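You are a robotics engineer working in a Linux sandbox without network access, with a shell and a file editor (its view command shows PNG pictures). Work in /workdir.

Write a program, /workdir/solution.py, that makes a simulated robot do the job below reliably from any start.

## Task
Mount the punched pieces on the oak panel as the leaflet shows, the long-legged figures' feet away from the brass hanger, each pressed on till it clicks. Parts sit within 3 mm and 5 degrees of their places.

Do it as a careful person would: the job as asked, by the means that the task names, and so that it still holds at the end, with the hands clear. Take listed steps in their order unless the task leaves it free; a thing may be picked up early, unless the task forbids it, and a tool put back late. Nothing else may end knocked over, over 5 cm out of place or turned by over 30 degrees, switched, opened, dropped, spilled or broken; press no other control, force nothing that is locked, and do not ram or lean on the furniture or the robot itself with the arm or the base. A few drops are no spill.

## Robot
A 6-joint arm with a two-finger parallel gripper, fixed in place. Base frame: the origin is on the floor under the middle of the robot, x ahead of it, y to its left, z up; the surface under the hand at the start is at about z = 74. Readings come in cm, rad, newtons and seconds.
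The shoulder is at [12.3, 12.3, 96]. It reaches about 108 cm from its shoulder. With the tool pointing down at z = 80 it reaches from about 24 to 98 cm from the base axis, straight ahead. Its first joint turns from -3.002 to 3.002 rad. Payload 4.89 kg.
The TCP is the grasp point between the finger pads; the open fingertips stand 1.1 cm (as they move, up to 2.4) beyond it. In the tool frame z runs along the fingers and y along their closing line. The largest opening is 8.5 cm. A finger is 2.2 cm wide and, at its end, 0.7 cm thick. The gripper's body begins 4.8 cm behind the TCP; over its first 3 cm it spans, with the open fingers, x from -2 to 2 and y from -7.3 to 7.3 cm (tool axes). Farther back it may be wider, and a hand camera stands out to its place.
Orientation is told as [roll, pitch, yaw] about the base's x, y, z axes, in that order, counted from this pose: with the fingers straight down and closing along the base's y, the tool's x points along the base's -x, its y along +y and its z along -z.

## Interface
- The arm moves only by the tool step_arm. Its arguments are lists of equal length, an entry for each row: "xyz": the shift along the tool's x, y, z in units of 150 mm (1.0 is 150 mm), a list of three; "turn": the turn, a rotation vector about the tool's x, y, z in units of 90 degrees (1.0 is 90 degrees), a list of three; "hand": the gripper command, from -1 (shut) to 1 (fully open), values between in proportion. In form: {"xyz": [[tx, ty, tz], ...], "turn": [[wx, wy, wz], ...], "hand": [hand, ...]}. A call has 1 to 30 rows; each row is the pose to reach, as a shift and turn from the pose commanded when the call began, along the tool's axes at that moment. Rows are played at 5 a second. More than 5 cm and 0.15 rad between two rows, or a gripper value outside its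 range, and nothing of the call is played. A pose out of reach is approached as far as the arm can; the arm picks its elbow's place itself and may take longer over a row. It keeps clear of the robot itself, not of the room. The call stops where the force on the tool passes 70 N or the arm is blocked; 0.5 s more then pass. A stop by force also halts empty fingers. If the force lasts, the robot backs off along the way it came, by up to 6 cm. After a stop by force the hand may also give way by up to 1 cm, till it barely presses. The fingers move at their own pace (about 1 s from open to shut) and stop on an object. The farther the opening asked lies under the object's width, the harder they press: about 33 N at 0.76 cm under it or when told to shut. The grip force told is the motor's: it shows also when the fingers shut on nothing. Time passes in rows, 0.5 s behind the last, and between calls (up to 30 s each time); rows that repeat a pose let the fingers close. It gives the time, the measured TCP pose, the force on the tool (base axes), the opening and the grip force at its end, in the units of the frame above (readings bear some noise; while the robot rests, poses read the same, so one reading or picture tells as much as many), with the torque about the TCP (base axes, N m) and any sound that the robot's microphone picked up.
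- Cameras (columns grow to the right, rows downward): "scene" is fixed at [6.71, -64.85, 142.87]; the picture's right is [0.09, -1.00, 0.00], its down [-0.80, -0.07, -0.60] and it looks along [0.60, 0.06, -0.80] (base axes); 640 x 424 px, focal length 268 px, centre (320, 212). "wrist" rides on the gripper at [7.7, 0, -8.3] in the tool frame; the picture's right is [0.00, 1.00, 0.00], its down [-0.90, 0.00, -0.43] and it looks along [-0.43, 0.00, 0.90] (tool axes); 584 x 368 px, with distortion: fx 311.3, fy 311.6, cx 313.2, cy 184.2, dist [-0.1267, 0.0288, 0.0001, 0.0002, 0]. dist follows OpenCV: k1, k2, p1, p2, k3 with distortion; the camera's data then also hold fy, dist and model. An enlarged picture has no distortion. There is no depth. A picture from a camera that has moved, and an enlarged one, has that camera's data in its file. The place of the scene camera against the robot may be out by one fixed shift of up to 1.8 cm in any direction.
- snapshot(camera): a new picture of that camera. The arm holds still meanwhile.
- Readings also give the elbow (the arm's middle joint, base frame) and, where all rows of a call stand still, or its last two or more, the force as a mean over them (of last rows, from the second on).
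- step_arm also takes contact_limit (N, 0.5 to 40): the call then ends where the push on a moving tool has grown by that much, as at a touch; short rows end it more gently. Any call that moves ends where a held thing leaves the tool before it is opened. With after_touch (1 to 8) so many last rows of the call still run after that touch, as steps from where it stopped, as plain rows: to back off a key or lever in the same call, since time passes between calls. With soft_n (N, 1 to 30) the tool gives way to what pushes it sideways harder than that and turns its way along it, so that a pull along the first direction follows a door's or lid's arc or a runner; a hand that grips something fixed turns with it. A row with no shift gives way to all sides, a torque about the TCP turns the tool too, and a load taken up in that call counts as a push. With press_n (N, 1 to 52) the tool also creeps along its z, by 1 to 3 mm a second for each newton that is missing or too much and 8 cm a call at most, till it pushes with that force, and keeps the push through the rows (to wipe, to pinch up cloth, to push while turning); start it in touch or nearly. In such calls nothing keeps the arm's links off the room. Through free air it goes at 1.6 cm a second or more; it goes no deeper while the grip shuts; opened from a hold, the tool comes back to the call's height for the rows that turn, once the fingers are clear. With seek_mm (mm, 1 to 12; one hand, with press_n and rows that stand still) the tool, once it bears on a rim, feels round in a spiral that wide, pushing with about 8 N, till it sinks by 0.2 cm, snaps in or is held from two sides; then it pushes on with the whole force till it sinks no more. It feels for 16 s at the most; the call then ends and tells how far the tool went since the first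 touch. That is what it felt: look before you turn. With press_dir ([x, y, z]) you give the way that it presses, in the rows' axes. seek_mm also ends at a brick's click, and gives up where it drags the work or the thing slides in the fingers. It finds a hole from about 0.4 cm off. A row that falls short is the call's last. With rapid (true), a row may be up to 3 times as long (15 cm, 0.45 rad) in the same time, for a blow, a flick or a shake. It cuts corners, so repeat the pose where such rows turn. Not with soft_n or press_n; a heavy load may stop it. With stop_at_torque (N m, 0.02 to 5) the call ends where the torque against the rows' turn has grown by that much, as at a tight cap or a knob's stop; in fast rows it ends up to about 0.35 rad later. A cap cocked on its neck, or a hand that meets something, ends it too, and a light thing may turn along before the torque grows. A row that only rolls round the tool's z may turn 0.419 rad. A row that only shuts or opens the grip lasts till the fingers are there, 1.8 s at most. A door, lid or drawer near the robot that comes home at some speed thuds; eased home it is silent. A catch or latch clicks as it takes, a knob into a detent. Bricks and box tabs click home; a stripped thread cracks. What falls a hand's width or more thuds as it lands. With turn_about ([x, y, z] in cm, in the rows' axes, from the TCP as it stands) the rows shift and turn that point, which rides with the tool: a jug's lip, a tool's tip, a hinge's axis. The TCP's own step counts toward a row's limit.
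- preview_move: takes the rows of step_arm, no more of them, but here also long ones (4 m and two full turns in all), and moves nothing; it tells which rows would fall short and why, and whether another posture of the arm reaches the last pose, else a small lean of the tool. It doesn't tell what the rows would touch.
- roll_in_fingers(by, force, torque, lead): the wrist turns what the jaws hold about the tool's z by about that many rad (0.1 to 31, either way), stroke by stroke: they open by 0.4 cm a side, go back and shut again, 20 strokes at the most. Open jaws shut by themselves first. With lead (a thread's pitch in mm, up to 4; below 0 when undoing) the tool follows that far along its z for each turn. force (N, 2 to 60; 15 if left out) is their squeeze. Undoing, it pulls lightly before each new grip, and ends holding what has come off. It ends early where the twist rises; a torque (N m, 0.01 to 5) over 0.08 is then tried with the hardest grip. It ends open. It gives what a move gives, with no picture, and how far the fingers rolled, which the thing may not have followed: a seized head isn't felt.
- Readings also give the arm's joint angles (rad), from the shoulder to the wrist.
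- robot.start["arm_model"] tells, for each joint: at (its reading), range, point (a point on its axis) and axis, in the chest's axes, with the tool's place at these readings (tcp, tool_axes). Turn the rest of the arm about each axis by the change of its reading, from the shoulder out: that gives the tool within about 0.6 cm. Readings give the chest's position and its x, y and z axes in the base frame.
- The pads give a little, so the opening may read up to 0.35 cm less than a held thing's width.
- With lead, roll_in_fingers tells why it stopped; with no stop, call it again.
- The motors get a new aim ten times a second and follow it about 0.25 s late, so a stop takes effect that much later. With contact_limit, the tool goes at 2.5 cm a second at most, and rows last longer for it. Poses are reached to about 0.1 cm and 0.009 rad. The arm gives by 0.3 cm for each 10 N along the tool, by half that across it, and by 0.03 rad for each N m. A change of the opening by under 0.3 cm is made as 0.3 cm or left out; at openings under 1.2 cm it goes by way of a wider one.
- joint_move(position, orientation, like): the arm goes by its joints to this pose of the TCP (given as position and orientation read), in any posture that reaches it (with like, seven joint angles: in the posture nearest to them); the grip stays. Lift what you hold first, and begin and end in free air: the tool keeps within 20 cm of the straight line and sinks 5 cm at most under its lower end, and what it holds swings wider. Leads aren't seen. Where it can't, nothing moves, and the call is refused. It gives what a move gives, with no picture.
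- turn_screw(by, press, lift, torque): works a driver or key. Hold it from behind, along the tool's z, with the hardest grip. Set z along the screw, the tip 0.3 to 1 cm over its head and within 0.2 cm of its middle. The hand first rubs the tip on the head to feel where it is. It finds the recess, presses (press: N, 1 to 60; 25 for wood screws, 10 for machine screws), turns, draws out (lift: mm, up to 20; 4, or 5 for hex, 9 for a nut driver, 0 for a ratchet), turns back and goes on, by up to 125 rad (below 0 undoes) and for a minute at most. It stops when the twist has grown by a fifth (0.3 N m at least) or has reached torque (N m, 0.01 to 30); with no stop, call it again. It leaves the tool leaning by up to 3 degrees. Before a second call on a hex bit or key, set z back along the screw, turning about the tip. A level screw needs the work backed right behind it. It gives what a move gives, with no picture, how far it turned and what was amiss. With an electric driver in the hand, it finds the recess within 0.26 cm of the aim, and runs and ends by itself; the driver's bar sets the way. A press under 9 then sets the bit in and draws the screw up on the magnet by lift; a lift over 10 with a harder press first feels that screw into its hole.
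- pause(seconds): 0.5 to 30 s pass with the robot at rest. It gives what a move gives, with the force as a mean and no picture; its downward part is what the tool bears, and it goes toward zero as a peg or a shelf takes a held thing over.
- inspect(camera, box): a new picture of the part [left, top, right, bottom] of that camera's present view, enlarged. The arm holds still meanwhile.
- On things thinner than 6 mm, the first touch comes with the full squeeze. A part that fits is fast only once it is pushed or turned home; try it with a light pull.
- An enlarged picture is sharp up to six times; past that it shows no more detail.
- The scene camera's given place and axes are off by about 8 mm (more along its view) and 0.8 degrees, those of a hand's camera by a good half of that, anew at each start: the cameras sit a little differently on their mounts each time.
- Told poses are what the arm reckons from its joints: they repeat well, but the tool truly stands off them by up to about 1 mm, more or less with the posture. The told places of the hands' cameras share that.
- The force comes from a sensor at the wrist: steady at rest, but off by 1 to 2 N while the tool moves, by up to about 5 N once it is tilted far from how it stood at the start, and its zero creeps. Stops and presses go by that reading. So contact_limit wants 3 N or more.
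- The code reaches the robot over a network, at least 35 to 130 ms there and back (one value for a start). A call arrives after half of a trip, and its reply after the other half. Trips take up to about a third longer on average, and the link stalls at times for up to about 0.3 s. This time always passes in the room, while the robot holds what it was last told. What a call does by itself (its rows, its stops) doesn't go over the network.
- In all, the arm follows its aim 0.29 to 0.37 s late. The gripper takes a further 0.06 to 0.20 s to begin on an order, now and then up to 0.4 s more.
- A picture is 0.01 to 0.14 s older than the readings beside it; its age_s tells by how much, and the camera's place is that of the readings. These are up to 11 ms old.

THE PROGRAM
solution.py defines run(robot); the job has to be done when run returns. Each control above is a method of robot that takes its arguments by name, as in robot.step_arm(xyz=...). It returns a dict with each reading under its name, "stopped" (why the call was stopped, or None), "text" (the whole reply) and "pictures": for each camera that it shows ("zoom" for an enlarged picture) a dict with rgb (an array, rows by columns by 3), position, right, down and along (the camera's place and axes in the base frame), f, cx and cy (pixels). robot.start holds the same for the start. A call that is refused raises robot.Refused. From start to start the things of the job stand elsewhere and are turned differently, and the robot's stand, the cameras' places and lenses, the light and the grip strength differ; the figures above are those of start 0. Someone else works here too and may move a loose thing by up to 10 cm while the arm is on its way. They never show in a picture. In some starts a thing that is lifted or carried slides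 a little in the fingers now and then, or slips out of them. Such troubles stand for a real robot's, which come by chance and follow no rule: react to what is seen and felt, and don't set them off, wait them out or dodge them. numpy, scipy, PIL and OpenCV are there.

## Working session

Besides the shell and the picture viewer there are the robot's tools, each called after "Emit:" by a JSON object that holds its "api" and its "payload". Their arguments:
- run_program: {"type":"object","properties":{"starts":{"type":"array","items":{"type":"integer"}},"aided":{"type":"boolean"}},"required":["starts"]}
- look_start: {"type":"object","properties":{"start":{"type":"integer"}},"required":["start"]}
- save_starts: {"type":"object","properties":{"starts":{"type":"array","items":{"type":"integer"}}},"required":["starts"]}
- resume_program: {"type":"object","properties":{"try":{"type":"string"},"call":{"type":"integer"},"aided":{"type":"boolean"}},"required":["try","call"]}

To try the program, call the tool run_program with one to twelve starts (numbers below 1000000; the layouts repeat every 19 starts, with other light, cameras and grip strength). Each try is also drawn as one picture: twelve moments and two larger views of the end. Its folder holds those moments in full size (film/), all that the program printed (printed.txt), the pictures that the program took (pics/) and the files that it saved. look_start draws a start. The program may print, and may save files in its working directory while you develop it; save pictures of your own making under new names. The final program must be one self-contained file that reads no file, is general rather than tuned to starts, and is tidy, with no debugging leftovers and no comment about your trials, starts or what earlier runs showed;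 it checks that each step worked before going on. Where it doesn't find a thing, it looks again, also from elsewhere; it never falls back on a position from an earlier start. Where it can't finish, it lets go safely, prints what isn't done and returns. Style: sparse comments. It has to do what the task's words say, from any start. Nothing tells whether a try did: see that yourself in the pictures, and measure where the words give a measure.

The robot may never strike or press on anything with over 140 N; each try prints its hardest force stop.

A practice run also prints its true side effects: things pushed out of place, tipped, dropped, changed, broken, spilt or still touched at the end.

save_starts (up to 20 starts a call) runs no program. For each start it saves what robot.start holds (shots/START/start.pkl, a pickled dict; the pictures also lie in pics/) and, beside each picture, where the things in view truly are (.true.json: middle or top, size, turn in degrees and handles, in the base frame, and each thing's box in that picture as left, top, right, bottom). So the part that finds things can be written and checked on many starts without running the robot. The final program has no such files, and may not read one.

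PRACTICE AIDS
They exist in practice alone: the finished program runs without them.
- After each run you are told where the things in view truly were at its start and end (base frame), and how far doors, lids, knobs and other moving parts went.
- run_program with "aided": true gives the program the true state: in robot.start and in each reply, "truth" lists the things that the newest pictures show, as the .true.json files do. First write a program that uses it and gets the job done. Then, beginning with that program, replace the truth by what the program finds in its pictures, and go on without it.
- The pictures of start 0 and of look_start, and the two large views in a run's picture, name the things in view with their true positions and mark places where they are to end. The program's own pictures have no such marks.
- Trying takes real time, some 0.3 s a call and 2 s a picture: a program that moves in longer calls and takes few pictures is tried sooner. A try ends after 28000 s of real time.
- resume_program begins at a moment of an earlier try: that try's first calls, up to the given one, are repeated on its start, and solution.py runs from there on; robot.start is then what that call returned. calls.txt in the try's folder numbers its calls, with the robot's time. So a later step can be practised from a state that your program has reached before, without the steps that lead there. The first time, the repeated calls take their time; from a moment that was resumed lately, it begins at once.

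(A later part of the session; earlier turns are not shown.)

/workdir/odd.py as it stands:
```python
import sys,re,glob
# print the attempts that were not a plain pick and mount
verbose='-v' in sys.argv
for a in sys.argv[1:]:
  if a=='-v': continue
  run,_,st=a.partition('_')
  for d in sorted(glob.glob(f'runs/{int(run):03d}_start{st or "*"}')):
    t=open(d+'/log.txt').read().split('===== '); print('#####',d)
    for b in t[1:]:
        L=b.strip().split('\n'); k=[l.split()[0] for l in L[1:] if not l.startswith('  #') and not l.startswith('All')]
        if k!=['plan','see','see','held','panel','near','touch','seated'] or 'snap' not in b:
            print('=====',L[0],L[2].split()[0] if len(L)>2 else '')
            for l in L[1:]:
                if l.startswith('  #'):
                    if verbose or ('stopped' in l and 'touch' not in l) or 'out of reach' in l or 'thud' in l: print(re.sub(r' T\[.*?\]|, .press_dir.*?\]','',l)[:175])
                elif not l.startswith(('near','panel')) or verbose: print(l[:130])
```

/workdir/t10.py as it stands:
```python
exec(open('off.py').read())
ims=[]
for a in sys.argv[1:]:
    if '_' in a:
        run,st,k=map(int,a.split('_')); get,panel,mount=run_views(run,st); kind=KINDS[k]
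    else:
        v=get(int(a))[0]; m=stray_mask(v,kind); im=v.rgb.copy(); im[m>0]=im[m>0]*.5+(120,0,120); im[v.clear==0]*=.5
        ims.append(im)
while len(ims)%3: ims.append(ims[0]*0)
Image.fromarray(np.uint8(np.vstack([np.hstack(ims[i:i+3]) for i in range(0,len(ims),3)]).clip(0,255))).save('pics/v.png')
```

Emit:
{"api": "run_program", "payload": {"starts": [22,23,26,31,33,36,20,37], "aided": true}}

```text
start 22: the program ran to its end; ended at 821 s after 406 calls; force stops 0; side effects: none; picture: runs/017_start22/film.png
truly, at the start (base frame, cm): oak panel middle [47.9, -36.6, 75.7], turned -135.0 degrees; diamond border middle [67.1, -4.6, 75.5], turned -58.0 degrees; diamond border middle [18.7, -45.1, 75.5], turned -119.0 degrees; red ladder strip middle [66.0, -33.5, 75.5], turned -121.0 degrees; red ladder strip middle [86.4, -23.0, 75.4], turned 164.0 degrees; red ladder strip middle [45.1, -59.1, 75.5], turned -44.0 degrees; red ladder strip middle [38.3, -51.9, 75.5], turned -17.0 degrees; yellow ladder strip middle [74.5, -2.0, 75.5], turned -152.0 degrees; yellow ladder strip middle [23.5, -68.8, 75.5], turned 157.0 degrees; horned figure block middle [62.4, -16.3, 76.3], turned 38.0 degrees; horned figure block middle [34.7, -62.3, 76.3], turned 45.0 degrees; long-legged figure block middle [71.1, -25.9, 76.1], turned 42.0 degrees; long-legged figure block middle [10.0, -61.9, 76.1], turned -80.0 degrees
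truly, at the end (base frame, cm): oak panel middle [48.0, -36.6, 75.7], turned -135.0 degrees; diamond border middle [39.5, -28.1, 77.1], turned -135.0 degrees; diamond border middle [54.8, -43.4, 77.1], turned -135.0 degrees; red ladder strip middle [38.0, -38.1, 77.1], turned 45.0 degrees; red ladder strip middle [49.5, -26.6, 77.1], turned -135.0 degrees; red ladder strip middle [56.3, -33.4, 77.1], turned 45.0 degrees; red ladder strip middle [44.8, -45.0, 77.1], turned 45.0 degrees; yellow ladder strip middle [50.6, -39.2, 77.1], turned -135.0 degrees; yellow ladder strip middle [43.7, -32.4, 77.1], turned -135.0 degrees; horned figure block middle [53.4, -36.3, 77.9], turned -135.0 degrees; horned figure block middle [47.7, -42.1, 77.9], turned -135.0 degrees; long-legged figure block middle [40.8, -35.2, 77.7], turned -135.0 degrees; long-legged figure block middle [46.6, -29.5, 77.7], turned -135.0 degrees; teal project board middle [46.8, -35.4, 74.3], turned -135.0 degrees; panel leaflet middle [69.3, -61.2, 87.3], turned -127.0 degrees
All twelve pieces are mounted. tries 27 snaps 12 lay 7
real 915 cpu 99 pics 107

start 23: the program ran to its end; ended at 1173 s after 519 calls; force stops 0; side effects: none; picture: runs/017_start23/film.png
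truly, at the start (base frame, cm): oak panel middle [47.4, -14.0, 75.7], turned 59.0 degrees; diamond border middle [60.0, 14.1, 75.5], turned -128.0 degrees; diamond border middle [26.9, -54.0, 75.5], turned -134.0 degrees; red ladder strip middle [65.9, 1.7, 75.5], turned -179.0 degrees; red ladder strip middle [89.3, -6.1, 75.4], turned -146.0 degrees; red ladder strip middle [21.3, -25.0, 75.5], turned 128.0 degrees; red ladder strip middle [35.9, -34.9, 75.5], turned 60.0 degrees; yellow ladder strip middle [76.1, 10.9, 75.5], turned -145.0 degrees; yellow ladder strip middle [15.4, -53.9, 75.5], turned -148.0 degrees; horned figure block middle [75.5, -7.2, 76.3], turned 47.0 degrees; horned figure block middle [37.5, -56.5, 76.3], turned -110.0 degrees; long-legged figure block middle [86.8, 5.9, 76.1], turned 150.0 degrees; long-legged figure block middle [21.6, -45.4, 76.1], turned 28.0 degrees; teal project board middle [46.7, -21.3, 74.3], turned -135.0 degrees
truly, at the end (base frame, cm): oak panel middle [47.4, -14.0, 75.7], turned 59.0 degrees; diamond border middle [39.1, -9.0, 77.1], turned 59.0 degrees; diamond border middle [57.6, -20.1, 77.1], turned -121.0 degrees; red ladder strip middle [40.0, -19.1, 77.1], turned 59.0 degrees; red ladder strip middle [56.7, -10.1, 77.1], turned -121.0 degrees; red ladder strip middle [48.4, -5.1, 77.1], turned -121.0 degrees; red ladder strip middle [48.3, -24.1, 77.1], turned 59.0 degrees; yellow ladder strip middle [44.2, -12.1, 77.1], turned -121.0 degrees; yellow ladder strip middle [52.5, -17.1, 77.1], turned 59.0 degrees; horned figure block middle [42.1, -15.6, 77.9], turned 59.0 degrees; horned figure block middle [46.3, -8.6, 77.9], turned 59.0 degrees; long-legged figure block middle [54.6, -13.6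, 77.7], turned 59.0 degrees; long-legged figure block middle [50.4, -20.6, 77.7], turned 59.0 degrees; teal project board middle [46.8, -21.3, 74.3], turned -135.0 degrees; panel leaflet middle [75.6, -41.8, 87.3], turned -138.0 degrees
All twelve pieces are mounted. tries 34 snaps 12 lay 12
real 1187 cpu 184 pics 143

start 26: the program ran to its end; ended at 1553 s after 624 calls; force stops 0; side effects: none; picture: runs/017_start26/film.png
truly, at the start (base frame, cm): oak panel middle [58.3, -19.3, 75.7], turned -135.0 degrees; diamond border middle [70.9, 7.7, 75.5], turned -8.0 degrees; diamond border middle [38.4, -27.9, 75.5], turned 115.0 degrees; red ladder strip middle [66.7, -1.9, 75.5], turned 47.0 degrees; red ladder strip middle [101.6, 3.5, 75.5], turned 37.0 degrees; red ladder strip middle [26.3, -32.5, 75.5], turned 109.0 degrees; red ladder strip middle [54.4, -39.5, 75.5], turned 6.0 degrees; yellow ladder strip middle [85.8, 12.7, 75.5], turned 2.0 degrees; yellow ladder strip middle [19.8, -44.4, 75.5], turned -94.0 degrees; horned figure block middle [77.1, -12.8, 76.3], turned -173.0 degrees; horned figure block middle [45.2, -45.0, 76.3], turned 45.0 degrees; long-legged figure block middle [85.7, -5.2, 76.1], turned 132.0 degrees; long-legged figure block middle [38.7, -49.9, 76.1], turned 40.0 degrees; teal project board middle [57.1, -18.1, 74.3], turned -135.0 degrees
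truly, at the end (base frame, cm): oak panel middle [58.3, -19.3, 75.7], turned -135.0 degrees; diamond border middle [65.2, -26.1, 77.1], turned 45.0 degrees; diamond border middle [49.8, -10.9, 77.1], turned -135.0 degrees; red ladder strip middle [59.8, -9.3, 77.1], turned 45.0 degrees; red ladder strip middle [66.7, -16.1, 77.1], turned 46.0 degrees; red ladder strip middle [48.3, -20.9, 77.1], turned -135.0 degrees; red ladder strip middle [55.2, -27.7, 77.1], turned 45.0 degrees; yellow ladder strip middle [54.1, -15.1, 77.1], turned 45.0 degrees; yellow ladder strip middle [60.9, -21.9, 77.1], turned 45.0 degrees; horned figure block middle [63.8, -19.0, 77.9], turned -135.0 degrees; horned figure block middle [58.1, -24.8, 77.9], turned -135.0 degrees; long-legged figure block middle [50.6, -40.4, 76.1], turned 35.0 degrees; long-legged figure block middle [38.7, -49.9, 76.1], turned 40.0 degrees; teal project board middle [57.2, -18.1, 74.3], turned -135.0 degrees; panel leaflet middle [84.9, -39.1, 87.3], turned -125.0 degrees
Stopped: the oak panel with its hanger was not found. Not mounted: 2 x long-legged figure block. tries 42 snaps 10 lay 7
real 1564 cpu 358 pics 212

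start 31: the program ran to its end; ended at 714 s after 341 calls; force stops 0; side effects: none; picture: runs/017_start31/film.png
truly, at the start (base frame, cm): oak panel middle [62.4, -21.7, 75.7], turned -50.0 degrees; diamond border middle [76.4, 5.6, 75.5], turned -135.0 degrees; diamond border middle [27.7, -39.5, 75.5], turned -126.0 degrees; red ladder strip middle [74.8, 11.3, 75.5], turned 146.0 degrees; red ladder strip middle [107.7, -8.3, 75.5], turned 103.0 degrees; red ladder strip middle [67.4, -40.9, 75.5], turned 162.0 degrees; red ladder strip middle [45.0, -36.8, 75.5], turned 164.0 degrees; yellow ladder strip middle [94.5, 3.9, 75.5], turned -29.0 degrees; yellow ladder strip middle [53.0, -62.8, 75.5], turned -126.0 degrees; horned figure block middle [81.4, -3.6, 76.3], turned -133.0 degrees; horned figure block middle [52.4, -51.7, 76.3], turned 45.0 degrees; long-legged figure block middle [93.9, -15.6, 76.1], turned -18.0 degrees; long-legged figure block middle [30.7, -55.4, 76.1], turned -151.0 degrees; teal project board middle [64.4, -24.8, 74.3], turned -135.0 degrees
truly, at the end (base frame, cm): oak panel middle [62.4, -21.7, 75.7], turned -50.0 degrees; diamond border middle [51.1, -32.9, 75.5], turned -49.0 degrees; red ladder strip middle [107.7, -8.3, 75.5], turned 103.0 degrees; red ladder strip middle [67.4, -40.9, 75.5], turned 162.0 degrees; red ladder strip middle [45.0, -36.8, 75.5], turned 165.0 degrees; yellow ladder strip middle [94.5, 3.9, 75.5], turned -29.0 degrees; yellow ladder strip middle [53.0, -62.8, 75.5], turned -126.0 degrees; horned figure block middle [52.4, -51.7, 76.3], turned 45.0 degrees; long-legged figure block middle [93.9, -15.6, 76.1], turned -18.0 degrees; long-legged figure block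 middle [30.7, -55.4, 76.1], turned -151.0 degrees; teal project board middle [64.4, -24.8, 74.3], turned -135.0 degrees; panel leaflet middle [83.1, -51.4, 87.3], turned -134.0 degrees
Stopped: a diamond border did not go on in several tries. Not mounted: 2 x diamond border, 4 x red ladder strip, 2 x yellow ladder strip, 2 x horned figure block, 2 x long-legged figure block. tries 24 snaps 0 lay 0
real 762 cpu 125 pics 113

start 33: the program ran to its end; ended at 745 s after 387 calls; force stops 0; side effects: none; picture: runs/017_start33/film.png
truly, at the start (base frame, cm): oak panel middle [37.6, -34.2, 75.7], turned -130.0 degrees; diamond border middle [55.5, -1.2, 75.5], turned -135.0 degrees; diamond border middle [6.4, -40.9, 75.2], turned -136.0 degrees; red ladder strip middle [62.0, -25.4, 75.5], turned 17.0 degrees; red ladder strip middle [87.0, -8.7, 75.5], turned 19.0 degrees; red ladder strip middle [25.8, -73.4, 75.5], turned -145.0 degrees; red ladder strip middle [18.8, -46.0, 75.5], turned -14.0 degrees; yellow ladder strip middle [57.8, -10.4, 75.5], turned 3.0 degrees; yellow ladder strip middle [26.0, -61.1, 75.5], turned -141.0 degrees; horned figure block middle [78.2, 0.0, 76.3], turned 34.0 degrees; horned figure block middle [31.2, -58.4, 76.3], turned 45.0 degrees; long-legged figure block middle [72.5, -18.7, 76.1], turned -45.0 degrees; long-legged figure block middle [18.5, -65.6, 76.1], turned -55.0 degrees; teal project board middle [43.3, -31.6, 74.3], turned -135.0 degrees; panel leaflet middle [70.3, -52.5, 87.3], turned -141.0 degrees
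truly, at the end (base frame, cm): oak panel middle [37.6, -34.2, 75.7], turned -130.0 degrees; diamond border middle [45.0, -40.4, 77.1], turned -130.0 degrees; diamond border middle [28.4, -26.6, 77.1], turned -130.0 degrees; red ladder strip middle [38.2, -24.1, 77.1], turned 50.0 degrees; red ladder strip middle [35.2, -42.9, 77.1], turned 50.0 degrees; red ladder strip middle [27.7, -36.7, 77.1], turned -130.0 degrees; red ladder strip middle [45.6, -30.3, 77.1], turned 50.0 degrees; yellow ladder strip middle [33.0, -30.4, 77.1], turned -130.0 degrees; yellow ladder strip middle [40.4, -36.6, 77.1], turned -129.0 degrees; horned figure block middle [43.0, -33.4, 77.9], turned -129.0 degrees; horned figure block middle [37.8, -39.7, 77.9], turned -130.0 degrees; long-legged figure block middle [35.6, -27.3, 77.7], turned -130.0 degrees; long-legged figure block middle [30.4, -33.6, 77.7], turned -130.0 degrees; teal project board middle [43.4, -31.6, 74.3], turned -135.0 degrees; panel leaflet middle [70.3, -52.5, 87.3], turned -141.0 degrees
All twelve pieces are mounted. tries 23 snaps 12 lay 4
real 812 cpu 82 pics 105

start 36: the program ran to its end; ended at 743 s after 389 calls; force stops 0; side effects: none; picture: runs/017_start36/film.png
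truly, at the start (base frame, cm): oak panel middle [40.8, -29.5, 75.7], turned -135.0 degrees; diamond border middle [51.1, -13.4, 75.5], turned 125.0 degrees; diamond border middle [8.5, -36.3, 75.5], turned 46.0 degrees; red ladder strip middle [74.2, -7.4, 75.5], turned 44.0 degrees; red ladder strip middle [67.3, 3.8, 75.5], turned 39.0 degrees; red ladder strip middle [25.9, -46.0, 75.5], turned -39.0 degrees; red ladder strip middle [36.8, -51.3, 75.5], turned 116.0 degrees; yellow ladder strip middle [72.5, -15.1, 75.5], turned 71.0 degrees; yellow ladder strip middle [19.4, -66.2, 75.5], turned -133.0 degrees; horned figure block middle [56.6, -7.2, 76.3], turned -133.0 degrees; horned figure block middle [18.2, -41.9, 76.3], turned 173.0 degrees; long-legged figure block middle [65.8, -21.6, 76.1], turned 22.0 degrees; long-legged figure block middle [9.8, -51.1, 76.1], turned 74.0 degrees; teal project board middle [39.7, -28.4, 74.3], turned -135.0 degrees
truly, at the end (base frame, cm): oak panel middle [40.8, -29.5, 75.7], turned -135.0 degrees; diamond border middle [32.4, -21.0, 77.1], turned 45.0 degrees; diamond border middle [47.6, -36.3, 77.1], turned 45.0 degrees; red ladder strip middle [49.2, -26.3, 77.1], turned 45.0 degrees; red ladder strip middle [42.4, -19.5, 77.1], turned 45.0 degrees; red ladder strip middle [37.6, -37.8, 77.1], turned 45.0 degrees; red ladder strip middle [30.8, -31.0, 77.1], turned 45.0 degrees; yellow ladder strip middle [36.6, -25.2, 77.1], turned 45.0 degrees; yellow ladder strip middle [43.4, -32.1, 77.1], turned -135.0 degrees; horned figure block middle [40.5, -35.0, 77.9], turned -135.0 degrees; horned figure block middle [46.3, -29.2, 77.9], turned -135.0 degrees; long-legged figure block middle [39.5, -22.4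, 77.7], turned -135.0 degrees; long-legged figure block middle [33.7, -28.1, 77.7], turned -135.0 degrees; teal project board middle [39.7, -28.4, 74.3], turned -135.0 degrees; panel leaflet middle [57.0, -59.2, 87.3], turned -128.0 degrees
All twelve pieces are mounted. tries 25 snaps 12 lay 3
real 838 cpu 100 pics 104

start 20: the program ran to its end; ended at 3654 s after 1581 calls; force stops 0; side effects: none; picture: runs/017_start20/film.png
truly, at the start (base frame, cm): oak panel middle [47.4, -23.5, 75.7], turned -135.0 degrees; diamond border middle [58.8, 2.8, 75.5], turned 106.0 degrees; diamond border middle [25.6, -18.5, 75.5], turned 42.0 degrees; red ladder strip middle [56.7, -7.4, 75.5], turned -135.0 degrees; red ladder strip middle [64.4, 15.0, 75.5], turned 126.0 degrees; red ladder strip middle [19.7, -44.1, 75.5], turned -20.0 degrees; red ladder strip middle [34.9, -34.4, 75.5], turned -128.0 degrees; yellow ladder strip middle [69.4, 5.4, 75.5], turned -139.0 degrees; yellow ladder strip middle [27.7, -36.4, 75.5], turned 40.0 degrees; horned figure block middle [83.9, 7.1, 76.3], turned 82.0 degrees; horned figure block middle [24.9, -63.8, 76.3], turned 14.0 degrees; long-legged figure block middle [73.8, -7.5, 76.1], turned 104.0 degrees; long-legged figure block middle [35.2, -45.9, 76.1], turned 21.0 degrees; teal project board middle [46.2, -22.3, 74.3], turned -135.0 degrees
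truly, at the end (base frame, cm): oak panel middle [47.4, -23.5, 75.7], turned -135.0 degrees; diamond border middle [54.3, -30.3, 77.1], turned 45.0 degrees; diamond border middle [38.9, -15.1, 77.1], turned 46.0 degrees; red ladder strip middle [48.9, -13.5, 77.1], turned -134.0 degrees; red ladder strip middle [64.4, 15.0, 75.5], turned 126.0 degrees; red ladder strip middle [25.9, -39.2, 75.5], turned 31.0 degrees; red ladder strip middle [37.4, -25.1, 77.1], turned -134.0 degrees; yellow ladder strip middle [69.4, 5.4, 75.5], turned -139.0 degrees; yellow ladder strip middle [27.8, -36.4, 75.5], turned 39.0 degrees; horned figure block middle [83.9, 7.1, 76.3], turned 82.0 degrees; horned figure block middle [24.9, -63.8, 76.3], turned 14.0 degrees; long-legged figure block middle [73.8, -7.5, 76.1], turned 104.0 degrees; long-legged figure block middle [35.2, -45.9, 76.1], turned 21.0 degrees
Stopped: a red ladder strip lies out of reach. Not mounted: 2 x red ladder strip, 2 x yellow ladder strip, 2 x horned figure block, 2 x long-legged figure block. tries 36 snaps 4 lay 0
real 4522 cpu 1705 pics 818

start 37: the program ran to its end; ended at 1353 s after 602 calls; force stops 0; side effects: none; picture: runs/017_start37/film.png
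truly, at the start (base frame, cm): oak panel middle [56.0, -29.0, 75.7], turned -135.0 degrees; diamond border middle [64.8, -0.6, 75.5], turned 48.0 degrees; diamond border middle [27.7, -63.1, 75.5], turned 135.0 degrees; red ladder strip middle [73.3, -25.5, 75.5], turned -148.0 degrees; red ladder strip middle [94.8, -5.7, 75.5], turned 52.0 degrees; red ladder strip middle [34.0, -33.3, 75.5], turned 117.0 degrees; red ladder strip middle [35.2, -50.2, 75.5], turned 26.0 degrees; yellow ladder strip middle [86.5, -1.9, 75.5], turned 148.0 degrees; yellow ladder strip middle [42.6, -42.9, 75.5], turned -56.0 degrees; horned figure block middle [65.8, -11.2, 76.3], turned 114.0 degrees; horned figure block middle [46.1, -61.0, 76.3], turned -124.0 degrees; long-legged figure block middle [79.2, -18.2, 76.1], turned 42.0 degrees; long-legged figure block middle [26.0, -41.8, 76.1], turned 162.0 degrees; teal project board middle [54.8, -27.8, 74.3], turned -135.0 degrees; panel leaflet middle [82.8, -48.1, 87.3], turned -139.0 degrees
truly, at the end (base frame, cm): oak panel middle [56.0, -29.0, 75.7], turned -135.0 degrees; diamond border middle [47.5, -20.6, 77.1], turned 45.0 degrees; diamond border middle [62.9, -35.8, 77.1], turned -135.0 degrees; red ladder strip middle [52.9, -37.4, 77.1], turned -135.0 degrees; red ladder strip middle [64.3, -25.8, 77.1], turned 45.0 degrees; red ladder strip middle [57.5, -19.0, 77.1], turned 45.0 degrees; red ladder strip middle [46.0, -30.6, 77.1], turned 45.0 degrees; yellow ladder strip middle [58.6, -31.6, 77.1], turned 45.0 degrees; yellow ladder strip middle [51.7, -24.8, 77.1], turned -135.0 degrees; horned figure block middle [61.5, -28.7, 77.9], turned -135.0 degrees; horned figure block middle [55.7, -34.5,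 77.9], turned -134.0 degrees; long-legged figure block middle [48.9, -27.7, 77.7], turned -135.0 degrees; long-legged figure block middle [54.6, -21.9, 77.7], turned -135.0 degrees; teal project board middle [54.8, -27.8, 74.3], turned -135.0 degrees; panel leaflet middle [82.8, -48.1, 87.3], turned -139.0 degrees
All twelve pieces are mounted. tries 35 snaps 12 lay 9
real 1360 cpu 237 pics 181
```

```bash
cd /workdir; python3 odd.py 17_31 -v | sed -n '14,62p' | cut -c1-165; python3 odd.py 17_31 | grep '^plan\|^drag' | sed -n '5,24p' | cut -c1-50 | paste - - 
```

```text
known [ 34.26 -37.76  76.26] yaw55.1 rp[-6.91  0.09] 0.99
plan 0.29 0.0 3.14 1.8 0.0 0.0 0.0 0.0 0.0
  #23 t76.4 n10  p[34.43, -35.68, 84.62] o[0.122, -0.005, -2.184] F[-0.27, -0.71, 0.15] g2.91/0.0
  #24 snapshot pic11
see [ 34.23 -37.8   76.31] yaw55.1 rp[-0.53 -0.13] 0.996 1.0
  #25 t78.0 n4  p[35.19, -36.35, 80.96] o[0.009, 0.005, -2.176] F[-0.16, -0.09, 0.4] g2.91/0.0
  #26 snapshot pic12
see [ 34.2  -37.81  76.33] yaw55.1 rp[ 0.02 -0.14] 0.995 1.0
  #27 t80.5 n8 {'contact_limit': 5} p[35.22, -36.34, 77.88] o[0.0, 0.0, -2.177] F[-0.1, 0.5, 0.3] g2.91/0.0
  #28 t82.4 n3  p[35.23, -36.34, 77.88] o[0.0, 0.0, -2.186] F[-0.29, 0.27, 0.13] g2.16/38.8
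  #29 t86.1 n15  p[49.58, -29.45, 84.95] o[-0.918, -0.005, -1.073] F[0.35, -0.73, 1.26] g2.16/38.9
DROP 0.82 [ 49.32 -31.68  84.08] yaw118.3 rp[52.74 -0.13]
  #30 t88.5 n3  p[49.57, -29.46, 84.96] o[-0.918, -0.005, -1.073] F[0.42, -0.86, 1.27] g8.53/0.0
  #31 t89.8 n3  p[49.59, -29.6, 88.01] o[-0.927, -0.002, -1.082] F[-0.04, -0.73, 1.45] g8.53/0.1
  #32 t92.1 n3  p[49.59, -29.6, 88.0] o[-0.927, -0.002, -1.082] F[0.17, -0.98, 0.74] g1.27/0.1
===== diamond border 0 #34
  #33 t95.0 n11  p[49.25, -29.27, 96.01] o[0.004, 0.246, -0.853] F[-0.41, -0.33, 1.15] g8.53/0.0
  #34 snapshot pic13
known [76.51  5.48 76.34] yaw45.3 rp[2.36 0.29] 0.99
known [ 50.2  -31.63  76.28] yaw130.6 rp[ 0.43 -0.08] 0.99
plan 9.95 0.0 3.14 2.8 0.0 0.0 0.0 0.0 0.0
  #35 t98.7 n6  p[48.42, -29.49, 84.82] o[-0.009, 0.005, -0.864] F[0.27, -1.0, 0.59] g2.96/0.1
  #36 snapshot pic14
see [ 50.2  -31.68  76.33] yaw130.6 rp[ 0.11 -0.09] 0.996 1.0
  #37 t100.4 n4  p[48.42, -29.52, 80.99] o[-0.002, 0.0, -0.855] F[-0.1, -0.52, 0.52] g2.96/0.0
  #38 snapshot pic15
see [ 50.22 -31.64  76.33] yaw130.7 rp[ 0.   -0.08] 0.997 1.0
  #39 t102.4 n8 {'contact_limit': 5} p[48.43, -29.52, 79.26] o[0.0, 0.0, -0.855] F[-0.1, -0.1, 1.3] g2.96/0.3 stopped in row 7: touch
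  #40 t104.0 n4  p[48.4, -29.48, 83.24] o[0.0, 0.0, -0.864] F[-0.74, 0.47, 0.28] g2.96/0.1
drag [ 1.96 -2.27  0.  ] yaw0.0 rp[0. 0.]
  #41 t108.1 n17  p[50.53, -31.97, 81.72] o[-0.003, 0.003, -2.429] F[0.22, 0.33, 0.53] g1.95/0.1
  #42 t111.2 n17 {'contact_limit': 4} p[50.57, -32.03, 79.3] o[-0.002, 0.003, -2.429] F[0.0, 0.1, 1.2] g1.95/0.5 stopped in row 13: touch
  #43 t112.6 n3 {'press_n': 6} p[50.45, -32.04, 78.89] o[-0.003, 0.003, -2.429] F[0.13, -0.23, 0.73] g1.95/0.1
  #44 t115.5 n11 {'contact_limit': 7} p[52.43, -34.31, 78.94] o[-0.003, 0.003, -2.429] F[-0.3, -0.8, 0.0] g1.95/0.1
  #45 t117.0 n4  p[52.42, -34.3, 84.95] o[-0.002, -0.003, -2.43] F[-0.77, -0.58, 0.94] g1.95/0.0
===== diamond border 0 #47
  #46 t120.9 n16  p[49.93, -31.3, 95.95] o[0.002, 0.252, -0.871] F[-0.49, -0.72, 1.11] g8.53/0.0
  #47 snapshot pic16
known [76.51  5.48 76.34] yaw45.3 rp[2.36 0.29] 0.99
known [ 50.2  -31.63  76.28] yaw130.6 rp[0.5  0.01] 1.0
plan 10.83 0.0 3.14 1.8 0.0 0.0 0.0 0.0 0.0
  #48 t124.7 n6  p[49.08, -30.23, 84.79] o[-0.009, -0.005, -0.864] F[0.21, -0.8, 0.39] g2.91/0.0
  #49 snapshot pic17
see [ 50.2  -31.64  76.31] yaw130.6 rp[ 0.08 -0.07] 0.997 1.0
  #50 t126.3 n4  p[49.1, -30.24, 80.98] o[-0.003, 0.002, -0.864] F[0.22, -0.51, 0.82] g2.91/0.0
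  #51 snapshot pic18
see [ 50.21 -31.67  76.31] yaw130.7 rp[0.08 0.01] 0.997 1.0
  #52 t128.3 n8 {'contact_limit': 5} p[49.05, -30.34, 79.25] o[-0.002, 0.0, -0.86] F[-0.3, 0.0, 0.5] g2.91/0.0 stopped in row 7: touch
  #53 t129.9 n4  p[49.01, -30.31, 83.25] o[-0.003, 0.0, -0.862] F[-0.2, -0.34, 0.31] g2.91/0.0
plan 10.83 0.0 3.14 1.8 0.0 0.0 0.0 0.0 0.0	drag [ 1.95 -2.28  0.  ] yaw0.0 rp[0. 0.]
plan 12.8 0.0 3.14 2.8 0.0 0.45 0.0 0.0 0.0	drag [ 1.96 -2.27  0.  ] yaw0.0 rp[0. 0.]
plan 13.15 0.0 0.0 1.8 0.0 0.0 -0.14 0.4 0.0	drag [ 1.95 -2.28  0.  ] yaw0.0 rp[0. 0.]
plan 12.89 0.0 0.0 1.8 0.0 0.0 0.14 0.4 0.0	drag [ 1.96 -2.28  0.  ] yaw0.0 rp[0. 0.]
plan 12.72 0.0 3.14 1.8 0.0 0.0 0.0 0.0 0.0	drag [ 1.96 -2.28  0.  ] yaw0.0 rp[0. 0.]
plan 13.64 0.0 0.0 2.8 0.0 -0.45 0.0 0.0 0.0	drag [ 1.95 -2.28  0.  ] yaw0.0 rp[0. 0.]
plan 14.02 0.0 3.14 1.8 -0.1 0.45 0.0 0.0 0.0	drag [ 1.96 -2.27  0.  ] yaw0.0 rp[0. 0.]
plan 14.15 0.0 0.0 1.8 -0.2 -0.45 0.0 0.0 0.0	drag [ 1.95 -2.28  0.  ] yaw0.0 rp[0. 0.]
plan 14.13 0.0 0.0 2.8 0.0 0.0 -0.14 0.4 0.0	drag [ 1.96 -2.27  0.  ] yaw0.0 rp[0. 0.]
plan 14.12 0.0 3.14 2.8 0.3 0.0 0.0 0.0 0.0	drag [ 1.96 -2.27  0.  ] yaw0.0 rp[0. 0.]
```

```bash
cd /workdir; tail -32 runs/017_start26/log.txt | cut -c1-150; grep -h '=====\|DROP' runs/017_start26/log.txt | cut -c1-34| uniq -c | paste - - -
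```

```text
  #604 t1509.4 n17  p[57.06, -11.91, 84.62] o[0.0, -0.007, 2.363] F[0.52, -0.33, -0.5] T[0.05, 0.23, -0.02] g5.39/31.2
  #605 snapshot pic204
held [-0.02 -0.13 -1.08] yaw-179.9 rp[-0.36  0.15] was [ 0.02  0.   -1.05] yaw179.8 rp[-0.41  0.05] 0.999 0.99
panel [-0.01  0.01 -0.  ] yaw-0.0 rp[-0.  0.] 3.0
  #606 t1516.1 n27  p[64.39, -23.02, 99.0] o[0.011, 0.396, -0.583] F[0.8, 0.83, -0.38] T[-0.12, 0.13, 0.07] g5.39/31.1
  #607 snapshot pic205
locate [ 57.55 -18.32  76.28] yaw135.2 rp[0. 0.] [ 57.55 -18.38  76.3 ] yaw135.5 rp[0. 0.] 10.0 0.0
  #608 t1518.1 n4  p[69.55, -26.31, 99.01] o[-0.005, 0.403, -0.59] F[0.92, 0.67, 0.04] T[-0.08, 0.11, 0.08] g5.39/30.6
  #609 snapshot pic206
locate [ 83.53 -45.15  76.28] yaw0.0 rp[0. 0.] [ 83.53 -45.15  76.28] yaw0.0 rp[0. 0.] 0.0 0.0
  #610 t1521.4 n10  p[69.96, -19.34, 98.28] o[0.293, 0.274, 0.417] F[0.84, 0.8, -0.59] T[-0.05, 0.13, 0.09] g5.39/30.7
  #611 snapshot pic207
locate [39.6  11.   76.28] yaw89.4 rp[0. 0.] [39.6  11.   76.28] yaw89.4 rp[0. 0.] 0.0 0.0
  #612 t1526.2 n18  p[63.33, -29.51, 98.2] o[-0.29, 0.276, -1.595] F[0.86, 0.16, -0.5] T[-0.08, 0.11, 0.07] g5.39/30.7
  #613 snapshot pic208
locate [ 75.49 -47.63  76.28] yaw89.4 rp[0. 0.] [ 75.49 -47.63  76.28] yaw89.4 rp[0. 0.] 0.0 0.0
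  #614 t1529.4 n10  p[57.87, -18.5, 99.04] o[-0.003, 0.407, -0.595] F[0.8, 0.52, -0.82] T[-0.06, 0.17, 0.1] g5.39/31.1
  #615 snapshot pic209
locate [ 57.39 -18.37  76.28] yaw135.2 rp[0. 0.] [ 57.6  -18.34  76.3 ] yaw135.5 rp[0. 0.] 13.0 0.0
  #616 t1532.5 n9  p[77.09, -3.87, 99.05] o[-0.002, 0.398, -0.246] F[1.35, 1.18, -0.01] T[-0.13, 0.11, 0.1] g5.39/30.9
  #617 snapshot pic210
locate [48.77 22.98 76.28] yaw178.8 rp[0. 0.] [48.77 22.98 76.28] yaw178.8 rp[0. 0.] 0.0 0.0
  #618 t1536.9 n16  p[51.73, -41.94, 98.98] o[0.002, 0.403, -0.962] F[0.61, -0.43, -0.18] T[-0.01, 0.19, 0.08] g5.39/30.8
  #619 snapshot pic211
locate [ 21.83 -16.11  76.28] yaw89.4 rp[0. 0.] [ 21.83 -16.11  76.28] yaw89.4 rp[0. 0.] 0.0 0.0
Stopped: the oak panel with its hanger was not found.
  #620 t1544.1 n30 {'contact_limit': 4} p[51.72, -41.97, 87.06] o[0.002, 0.403, -0.962] F[0.8, -0.3, 0.1] T[-0.02, 0.12, 0.06] g5.39/30.8
  #621 t1548.5 n30 {'contact_limit': 4} p[51.76, -41.98, 80.31] o[0.001, 0.404, -0.964] F[0.9, -0.1, 0.8] T[-0.03, 0.17, 0.07] g5.39/31.0 stopped in r
  #622 t1549.8 n2  p[51.76, -41.98, 80.31] o[0.002, 0.403, -0.962] F[0.86, -0.42, 0.61] T[-0.01, 0.17, 0.09] g6.23/0.1
  #623 t1551.5 n5  p[52.42, -42.92, 87.07] o[0.002, 0.403, -0.962] F[0.69, -0.19, 0.54] T[0.03, 0.15, 0.06] g6.23/0.1
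  #624 t1553.2 n5  p[52.4, -42.93, 94.68] o[0.002, 0.403, -0.962] F[1.02, -0.1, 0.45] T[0.01, 0.17, 0.04] g6.23/0.0
Not mounted: 2 x long-legged figure block.
      1 ===== diamond border 0	      1 DROP 0.96 [ 49.17 -10.06  83.71] y	      1 ===== diamond border 0
      1 ===== diamond border 1	      1 DROP 0.21 [69.79  1.23 83.27] yaw-	      3 ===== diamond border 1
      1 ===== red ladder strip 2	      1 DROP 0.91 [59.57 -9.33 84.2 ] yaw1	      1 ===== red ladder strip 2
      1 ===== red ladder strip 3	      2 ===== red ladder strip 4	      1 ===== red ladder strip 5
      1 DROP 0.36 [ 33.87 -27.4   84.02] y	     20 ===== red ladder strip 5	      1 ===== yellow ladder strip 6
      1 DROP 0.5 [68.58 -1.82 84.34] yaw11	      3 ===== yellow ladder strip 6	      1 ===== yellow ladder strip 7
      1 DROP 0.44 [ 38.66 -34.44  82.87] y	      1 ===== yellow ladder strip 7	      1 ===== horned figure block 8
      1 DROP 0.43 [ 70.49 -15.77  85.17] y	      1 ===== horned figure block 8	      1 ===== horned figure block 9
      1 ===== long-legged figure block 10		
```

```bash
cd /workdir; awk '/===== red ladder strip 5/{n++} n>=2&&n<=21' runs/017_start26/log.txt | grep -v '^  #.* t[0-9]\|^evid\|^stray' | sed 's/  #.*snapshot pic/p/' | cut -c1-105 | awk '/^p[0-9]/{p=$1;next}{print p,$0}' | head -44; echo; awk '/===== red ladder strip 4/{n++} n>=2&&n<=4' runs/017_start20/log.txt | grep -v '^  #.* t[0-9]\|^evid' | sed 's/  #.*snapshot pic/p/' | cut -c1-105 | awk '/^p[0-9]/{p=$1;next}{print p,$0}' | head -24;  grep -h '=====\|DROP' runs/017_start20/log.txt | cut -c1-34| uniq -c | paste - - -
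```

```text
 ===== red ladder strip 5
p54 outline [ 29.22 -24.97  75.65] yaw64.3 rp[90.   -0.53] [0.95 0.05 1.  ] [0.08 0.92 1.  ]
p54 known [ 28.41 -24.57  75.65] yaw63.6 rp[-90.    -0.53] 2.0
p54 plan 0.11 1.0 3.14 0.0 0.79 0.0 0.0 0.0 0.0
p55 outline [ 29.23 -24.98  75.67] yaw62.9 rp[-90.     0.73] [0.96 0.03 1.  ] [0.26 0.76 1.  ]
p55 ===== red ladder strip 5
p62 outline [ 29.23 -24.99  75.65] yaw64.2 rp[90.   -0.52] [0.95 0.05 1.  ] [0.08 0.92 1.  ]
p62 known [ 28.42 -24.6   75.65] yaw63.5 rp[-90.    -0.52] 2.0
p62 plan 0.56 1.0 0.0 0.0 0.79 0.0 0.0 0.0 0.0
p63 outline [ 29.25 -24.97  75.68] yaw62.0 rp[-90.    -0.03] [0.96 0.03 1.  ] [0.25 0.76 1.  ]
p64 outline [ 29.25 -24.91  75.69] yaw65.9 rp[-90.     0.49] [0.97 0.   1.  ] [0.25 0.73 1.  ]
p64 ===== red ladder strip 5
p68 outline [ 13.53 -19.66  77.18] yaw56.8 rp[-26.84 -16.56] [0.89 0.05 1.  ] [0.45 0.29 1.  ]
p68 outline [ 13.42 -19.88  77.48] yaw54.4 rp[-21.51 -31.86] [0.9  0.03 1.  ] [0.45 0.25 1.  ]
p68 outline [ 11.36 -18.39  92.31] yaw-177.4 rp[-0.   16.57] [0.71 0.03 1.  ] [0.06 0.36 1.  ]
p71 outline [16.08 -9.38 94.3 ] yaw22.3 rp[  0.   -28.14] [0.57 0.03 1.  ] [0.05 0.19 1.  ]
p71 outline [ 29.3  -24.85  75.58] yaw66.8 rp[89.99 -1.54] [0.94 0.06 1.  ] [0.09 0.91 1.  ]
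p71 known [ 30.12 -25.22  75.58] yaw66.8 rp[89.99 -1.54] 2.0
p71 plan 1.06 3.0 3.14 0.0 0.79 0.0 0.0 0.0 0.0
p72 outline [ 29.13 -24.9   75.59] yaw64.8 rp[89.99 -0.96] [0.96 0.03 1.  ] [0.26 0.74 1.  ]
p72 ===== red ladder strip 5
p76 outline [ 29.24 -24.9   75.63] yaw65.9 rp[90.   -0.66] [0.94 0.06 1.  ] [0.09 0.91 1.  ]
p76 known [ 30.06 -25.27  75.63] yaw65.9 rp[90.   -0.66] 2.0
p76 plan 0.23 3.0 3.14 0.0 0.0 0.0 0.0 0.0 0.0
p77 outline [ 29.15 -25.03  75.64] yaw63.9 rp[89.99 -1.52] [0.97 0.03 1.  ] [0.25 0.74 1.  ]
p77 ===== red ladder strip 5
p81 outline [ 14.37 -11.46  89.59] yaw87.9 rp[ -0.   -30.84] [0.77 0.02 1.  ] [0.46 0.12 1.  ]
p81 outline [ 14.   -16.62  89.54] yaw-57.1 rp[-136.9    48.14] [0.66 0.12 1.  ] [0.5 0.2 1. ]
p81 outline [ 29.26 -24.94  75.6 ] yaw66.4 rp[89.99 -1.11] [0.94 0.06 1.  ] [0.09 0.91 1.  ]
p81 known [ 30.08 -25.31  75.6 ] yaw66.4 rp[89.99 -1.11] 2.0
p81 plan 0.71 3.0 0.0 0.0 0.0 0.0 0.0 0.0 0.0
p82 outline [ 29.22 -24.75  75.61] yaw65.9 rp[90.  -0.8] [0.96 0.04 1.  ] [0.26 0.74 1.  ]
p82 ===== red ladder strip 5
p86 outline [ 14.36 -11.33  89.71] yaw-85.3 rp[-15.52  30.25] [0.72 0.01 1.  ] [0.38 0.16 1.  ]
p86 outline [ 29.26 -24.91  75.6 ] yaw65.3 rp[90.    0.65] [0.95 0.05 1.  ] [0.09 0.91 1.  ]
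p86 known [ 30.08 -25.28  75.6 ] yaw65.3 rp[90.    0.65] 2.0
p86 plan 1.23 3.0 3.14 0.0 0.0 0.0 0.0 0.0 0.0
p87 outline [ 29.28 -24.96  75.59] yaw67.2 rp[90.    0.03] [0.96 0.03 1.  ] [0.26 0.74 1.  ]
p87 ===== red ladder strip 5
p91 outline [ 14.12 -12.81  89.13] yaw14.0 rp[-51.92  99.46] [0.8  0.03 1.  ] [0.46 0.28 1.  ]
p91 outline [ 11.71 -19.32  81.16] yaw21.8 rp[-103.84   54.44] [0.88 0.1  1.  ] [0.63 0.3  1.  ]
p91 outline [ 29.26 -24.93  75.57] yaw66.3 rp[89.99 -0.97] [0.94 0.06 1.  ] [0.09 0.91 1.  ]
p91 known [ 30.08 -25.3   75.57] yaw66.3 rp[89.99 -0.97] 2.0
p91 plan 1.54 3.0 0.0 0.0 0.79 0.0 0.0 0.0 0.0

 ===== red ladder strip 4
p235 stray [44.24  7.73 75.85] yaw37.1 rp[0. 0.]
p238 outline [41.54 13.53 83.23] yaw36.5 rp[-17.31  65.74] [0.56 0.38 1.  ] [0.23 0.69 1.  ]
p238 stray [21.17 27.73 75.85] yaw45.7 rp[0. 0.]
p241 outline [12.53 21.78 72.39] yaw-17.7 rp[57.18 98.58] [0.77 0.18 1.  ] [0.41 0.49 1.  ]
p241 outline [15.69 45.13 77.46] yaw137.5 rp[-0.  -7.3] [0.   0.01 1.  ] [0.   0.05 1.  ]
p241 known [ 20.   -44.14  76.49] yaw70.3 rp[-0.07  0.07] 0.98
p242 stray [17.06 24.23 75.85] yaw45.7 rp[0. 0.]
p245 outline [ 7.54 22.33 68.43] yaw-31.4 rp[ 23.94 108.19] [0.86 0.14 1.  ] [0.04 0.96 1.  ]
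p245 outline [ 7.54 22.33 68.43] yaw-31.4 rp[ 23.94 108.19] [0.86 0.14 1.  ] [0.04 0.96 1.  ]
p245 outline [ 7.54 22.32 68.47] yaw-32.1 rp[ 23.43 108.51] [0.86 0.14 1.  ] [0.04 0.96 1.  ]
p245 known [ 20.   -44.14  76.49] yaw70.3 rp[-0.07  0.07] 0.98
p246 stray [10.72 21.86 75.85] yaw45.7 rp[0. 0.]
p249 outline [ 7.47 21.83 69.48] yaw97.3 rp[ 70.69 -88.42] [0.83 0.17 1.  ] [0.06 0.94 1.  ]
p249 outline [ 8.11 21.6  70.56] yaw90.2 rp[ 68.02 -84.29] [0.81 0.19 1.  ] [0.05 0.95 1.  ]
p249 outline [ 8.06 21.61 70.47] yaw89.7 rp[ 68.35 -83.87] [0.81 0.19 1.  ] [0.05 0.95 1.  ]
p249 known [ 20.   -44.14  76.49] yaw70.3 rp[-0.07  0.07] 0.98
p250 known [ 20.   -44.14  76.49] yaw70.3 rp[-0.07  0.07] 0.98
p251 known [ 20.   -44.14  76.49] yaw70.3 rp[-0.07  0.07] 0.98
p252 known [ 20.   -44.14  76.49] yaw70.3 rp[-0.07  0.07] 0.98
p253 known [ 20.   -44.14  76.49] yaw70.3 rp[-0.07  0.07] 0.98
p254 known [ 20.   -44.14  76.49] yaw70.3 rp[-0.07  0.07] 0.98
p255 stray [32.    0.89 75.85] yaw45.7 rp[0. 0.]
p258 stray [35.32  4.29 75.85] yaw45.7 rp[0. 0.]
      1 ===== diamond border 0	      3 ===== diamond border 1	      1 DROP 0.74 [ 56.44 -22.26  83.54] y
      1 ===== diamond border 1	      1 ===== red ladder strip 2	      1 ===== red ladder strip 3
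      1 DROP 0.9 [ 48.63 -13.94  83.17] ya	      5 ===== red ladder strip 3	      2 ===== red ladder strip 4
      1 DROP 0.2 [ 26.33 -39.07  83.7 ] ya	     22 ===== red ladder strip 4	
```

```bash
cd /workdir; awk '/===== red ladder strip 4/{n++} n>=3' runs/017_start20/log.txt | grep -v '^  #.* t[0-9]\|^evid\|^stray' | sed 's/  #.*snapshot pic/p/' | cut -c1-105 | awk '/^p[0-9]/{p=$1;next}{print p,$0}' | grep 'plan\|see\|drag\|====\|outline \[ 2[456]' | head -36; awk '/===== red ladder strip [34]/{n++} n>=2&&n<=8' runs/017_start20/log.txt | grep -v '^  #.* t[0-9]\|^evid\|^stray' | sed 's/  #.*snapshot pic/p/' | cut -c1-105 | awk '/^p[0-9]/{p=$1;next}{print p,$0}' | grep 'plan\|see\|drag\|===='; grep '^loose' runs/017_start20/log.txt | grep red; python3 t10.py 17_26_1 55 63 64 17_20_1 4 5 6 7
```

```text
 ===== red ladder strip 4
p310 plan 2.65 2.0 0.0 1.0 -0.6 0.0 0.0 0.0 0.0
p311 ===== red ladder strip 4
p366 plan 5.19 0.0 3.14 -2.0 0.0 0.0 0.0 0.0 0.0
p366 ===== red ladder strip 4
p406 plan 0.5 3.0 0.0 0.0 0.79 0.0 0.0 0.0 0.0
p407 ===== red ladder strip 4
p453 plan 0.58 3.0 0.0 0.0 0.79 0.0 0.0 0.0 0.0
p454 ===== red ladder strip 4
p481 plan 0.7 2.0 0.0 0.0 0.79 0.0 0.0 0.0 0.0
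p481 ===== red ladder strip 4
p492 plan 2.48 2.0 3.14 0.0 0.79 0.0 0.0 0.0 0.0
p492 ===== red ladder strip 4
p516 plan 2.56 3.0 3.14 1.0 -0.5 0.0 0.0 0.0 0.0
p517 ===== red ladder strip 4
p551 plan 3.67 2.0 0.0 1.0 -0.6 0.05 0.0 0.0 0.0
p551 ===== red ladder strip 4
p591 plan 10.04 3.0 0.0 3.0 -0.1 0.0 0.0 0.0 2.41
p591 ===== red ladder strip 4
p601 plan 2.43 2.0 0.0 0.0 -0.6 0.0 0.0 0.0 0.0
p601 ===== red ladder strip 4
p613 plan 0.85 0.0 3.14 0.0 0.79 0.0 0.0 0.0 0.0
p614 see [-0.2  58.36 79.97] yaw108.0 rp[-23.02  56.7 ] 0.0 0.0
p614 ===== red ladder strip 4
p642 plan 2.65 3.0 0.0 0.0 0.79 0.0 0.0 0.0 0.0
p643 ===== red ladder strip 4
p657 plan 4.99 3.0 0.0 2.0 -0.8 -0.05 0.0 0.0 0.0
p658 ===== red ladder strip 4
p695 plan 2.77 2.0 3.14 1.0 -0.5 0.0 0.0 0.0 0.0
p695 ===== red ladder strip 4
p723 plan 1.64 2.0 0.0 0.0 -0.4 0.0 0.0 0.0 0.0
p724 ===== red ladder strip 4
p750 plan 2.53 2.0 3.14 0.0 0.79 0.0 0.0 0.0 0.0
p750 ===== red ladder strip 4
p754 plan 1.04 3.0 0.0 0.0 0.79 0.0 0.0 0.0 0.0
p755 ===== red ladder strip 4
 ===== red ladder strip 3
p153 plan 0.09 0.0 3.14 0.0 0.0 0.0 0.0 0.0 0.0
p153 ===== red ladder strip 3
p157 plan 0.48 3.0 0.0 0.0 0.79 0.0 0.0 0.0 0.0
p158 ===== red ladder strip 3
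p172 plan 1.19 3.0 0.0 -2.0 0.0 0.0 0.0 0.0 0.0
p172 ===== red ladder strip 3
p192 plan 0.59 3.0 0.0 0.0 0.79 0.0 0.0 0.0 0.0
p193 ===== red ladder strip 3
p230 plan 0.89 0.0 0.0 0.0 0.0 0.0 0.0 0.0 0.0
p231 see [ 48.01 -15.29  78.15] yaw132.3 rp[0.4  0.13] 0.992 1.0
p232 see [ 48.02 -15.26  78.13] yaw132.4 rp[0.32 0.07] 0.989 1.0
p234 ===== red ladder strip 4
p234 plan 6.03 2.0 3.14 0.0 0.2 0.4 0.0 0.0 0.0
p234 ===== red ladder strip 4
p271 plan 0.11 0.0 3.14 0.0 0.0 0.0 0.0 0.0 0.0
p272 see [ 19.93 -44.06  76.49] yaw70.3 rp[-0.14  0.26] 0.988 1.0
p273 see [ 19.91 -44.07  76.54] yaw70.3 rp[0.03 0.05] 0.987 1.0
loose red ladder strip [56.95 -7.34 76.55] yaw135.2 rp[0.94 0.66] 0.98
loose red ladder strip [ 20.02 -44.06  76.58] yaw70.2 rp[-0.57 -0.26] 0.97
loose red ladder strip [ 35.1  -34.44  76.5 ] yaw142.0 rp[-0.16 -0.01] 0.98
```

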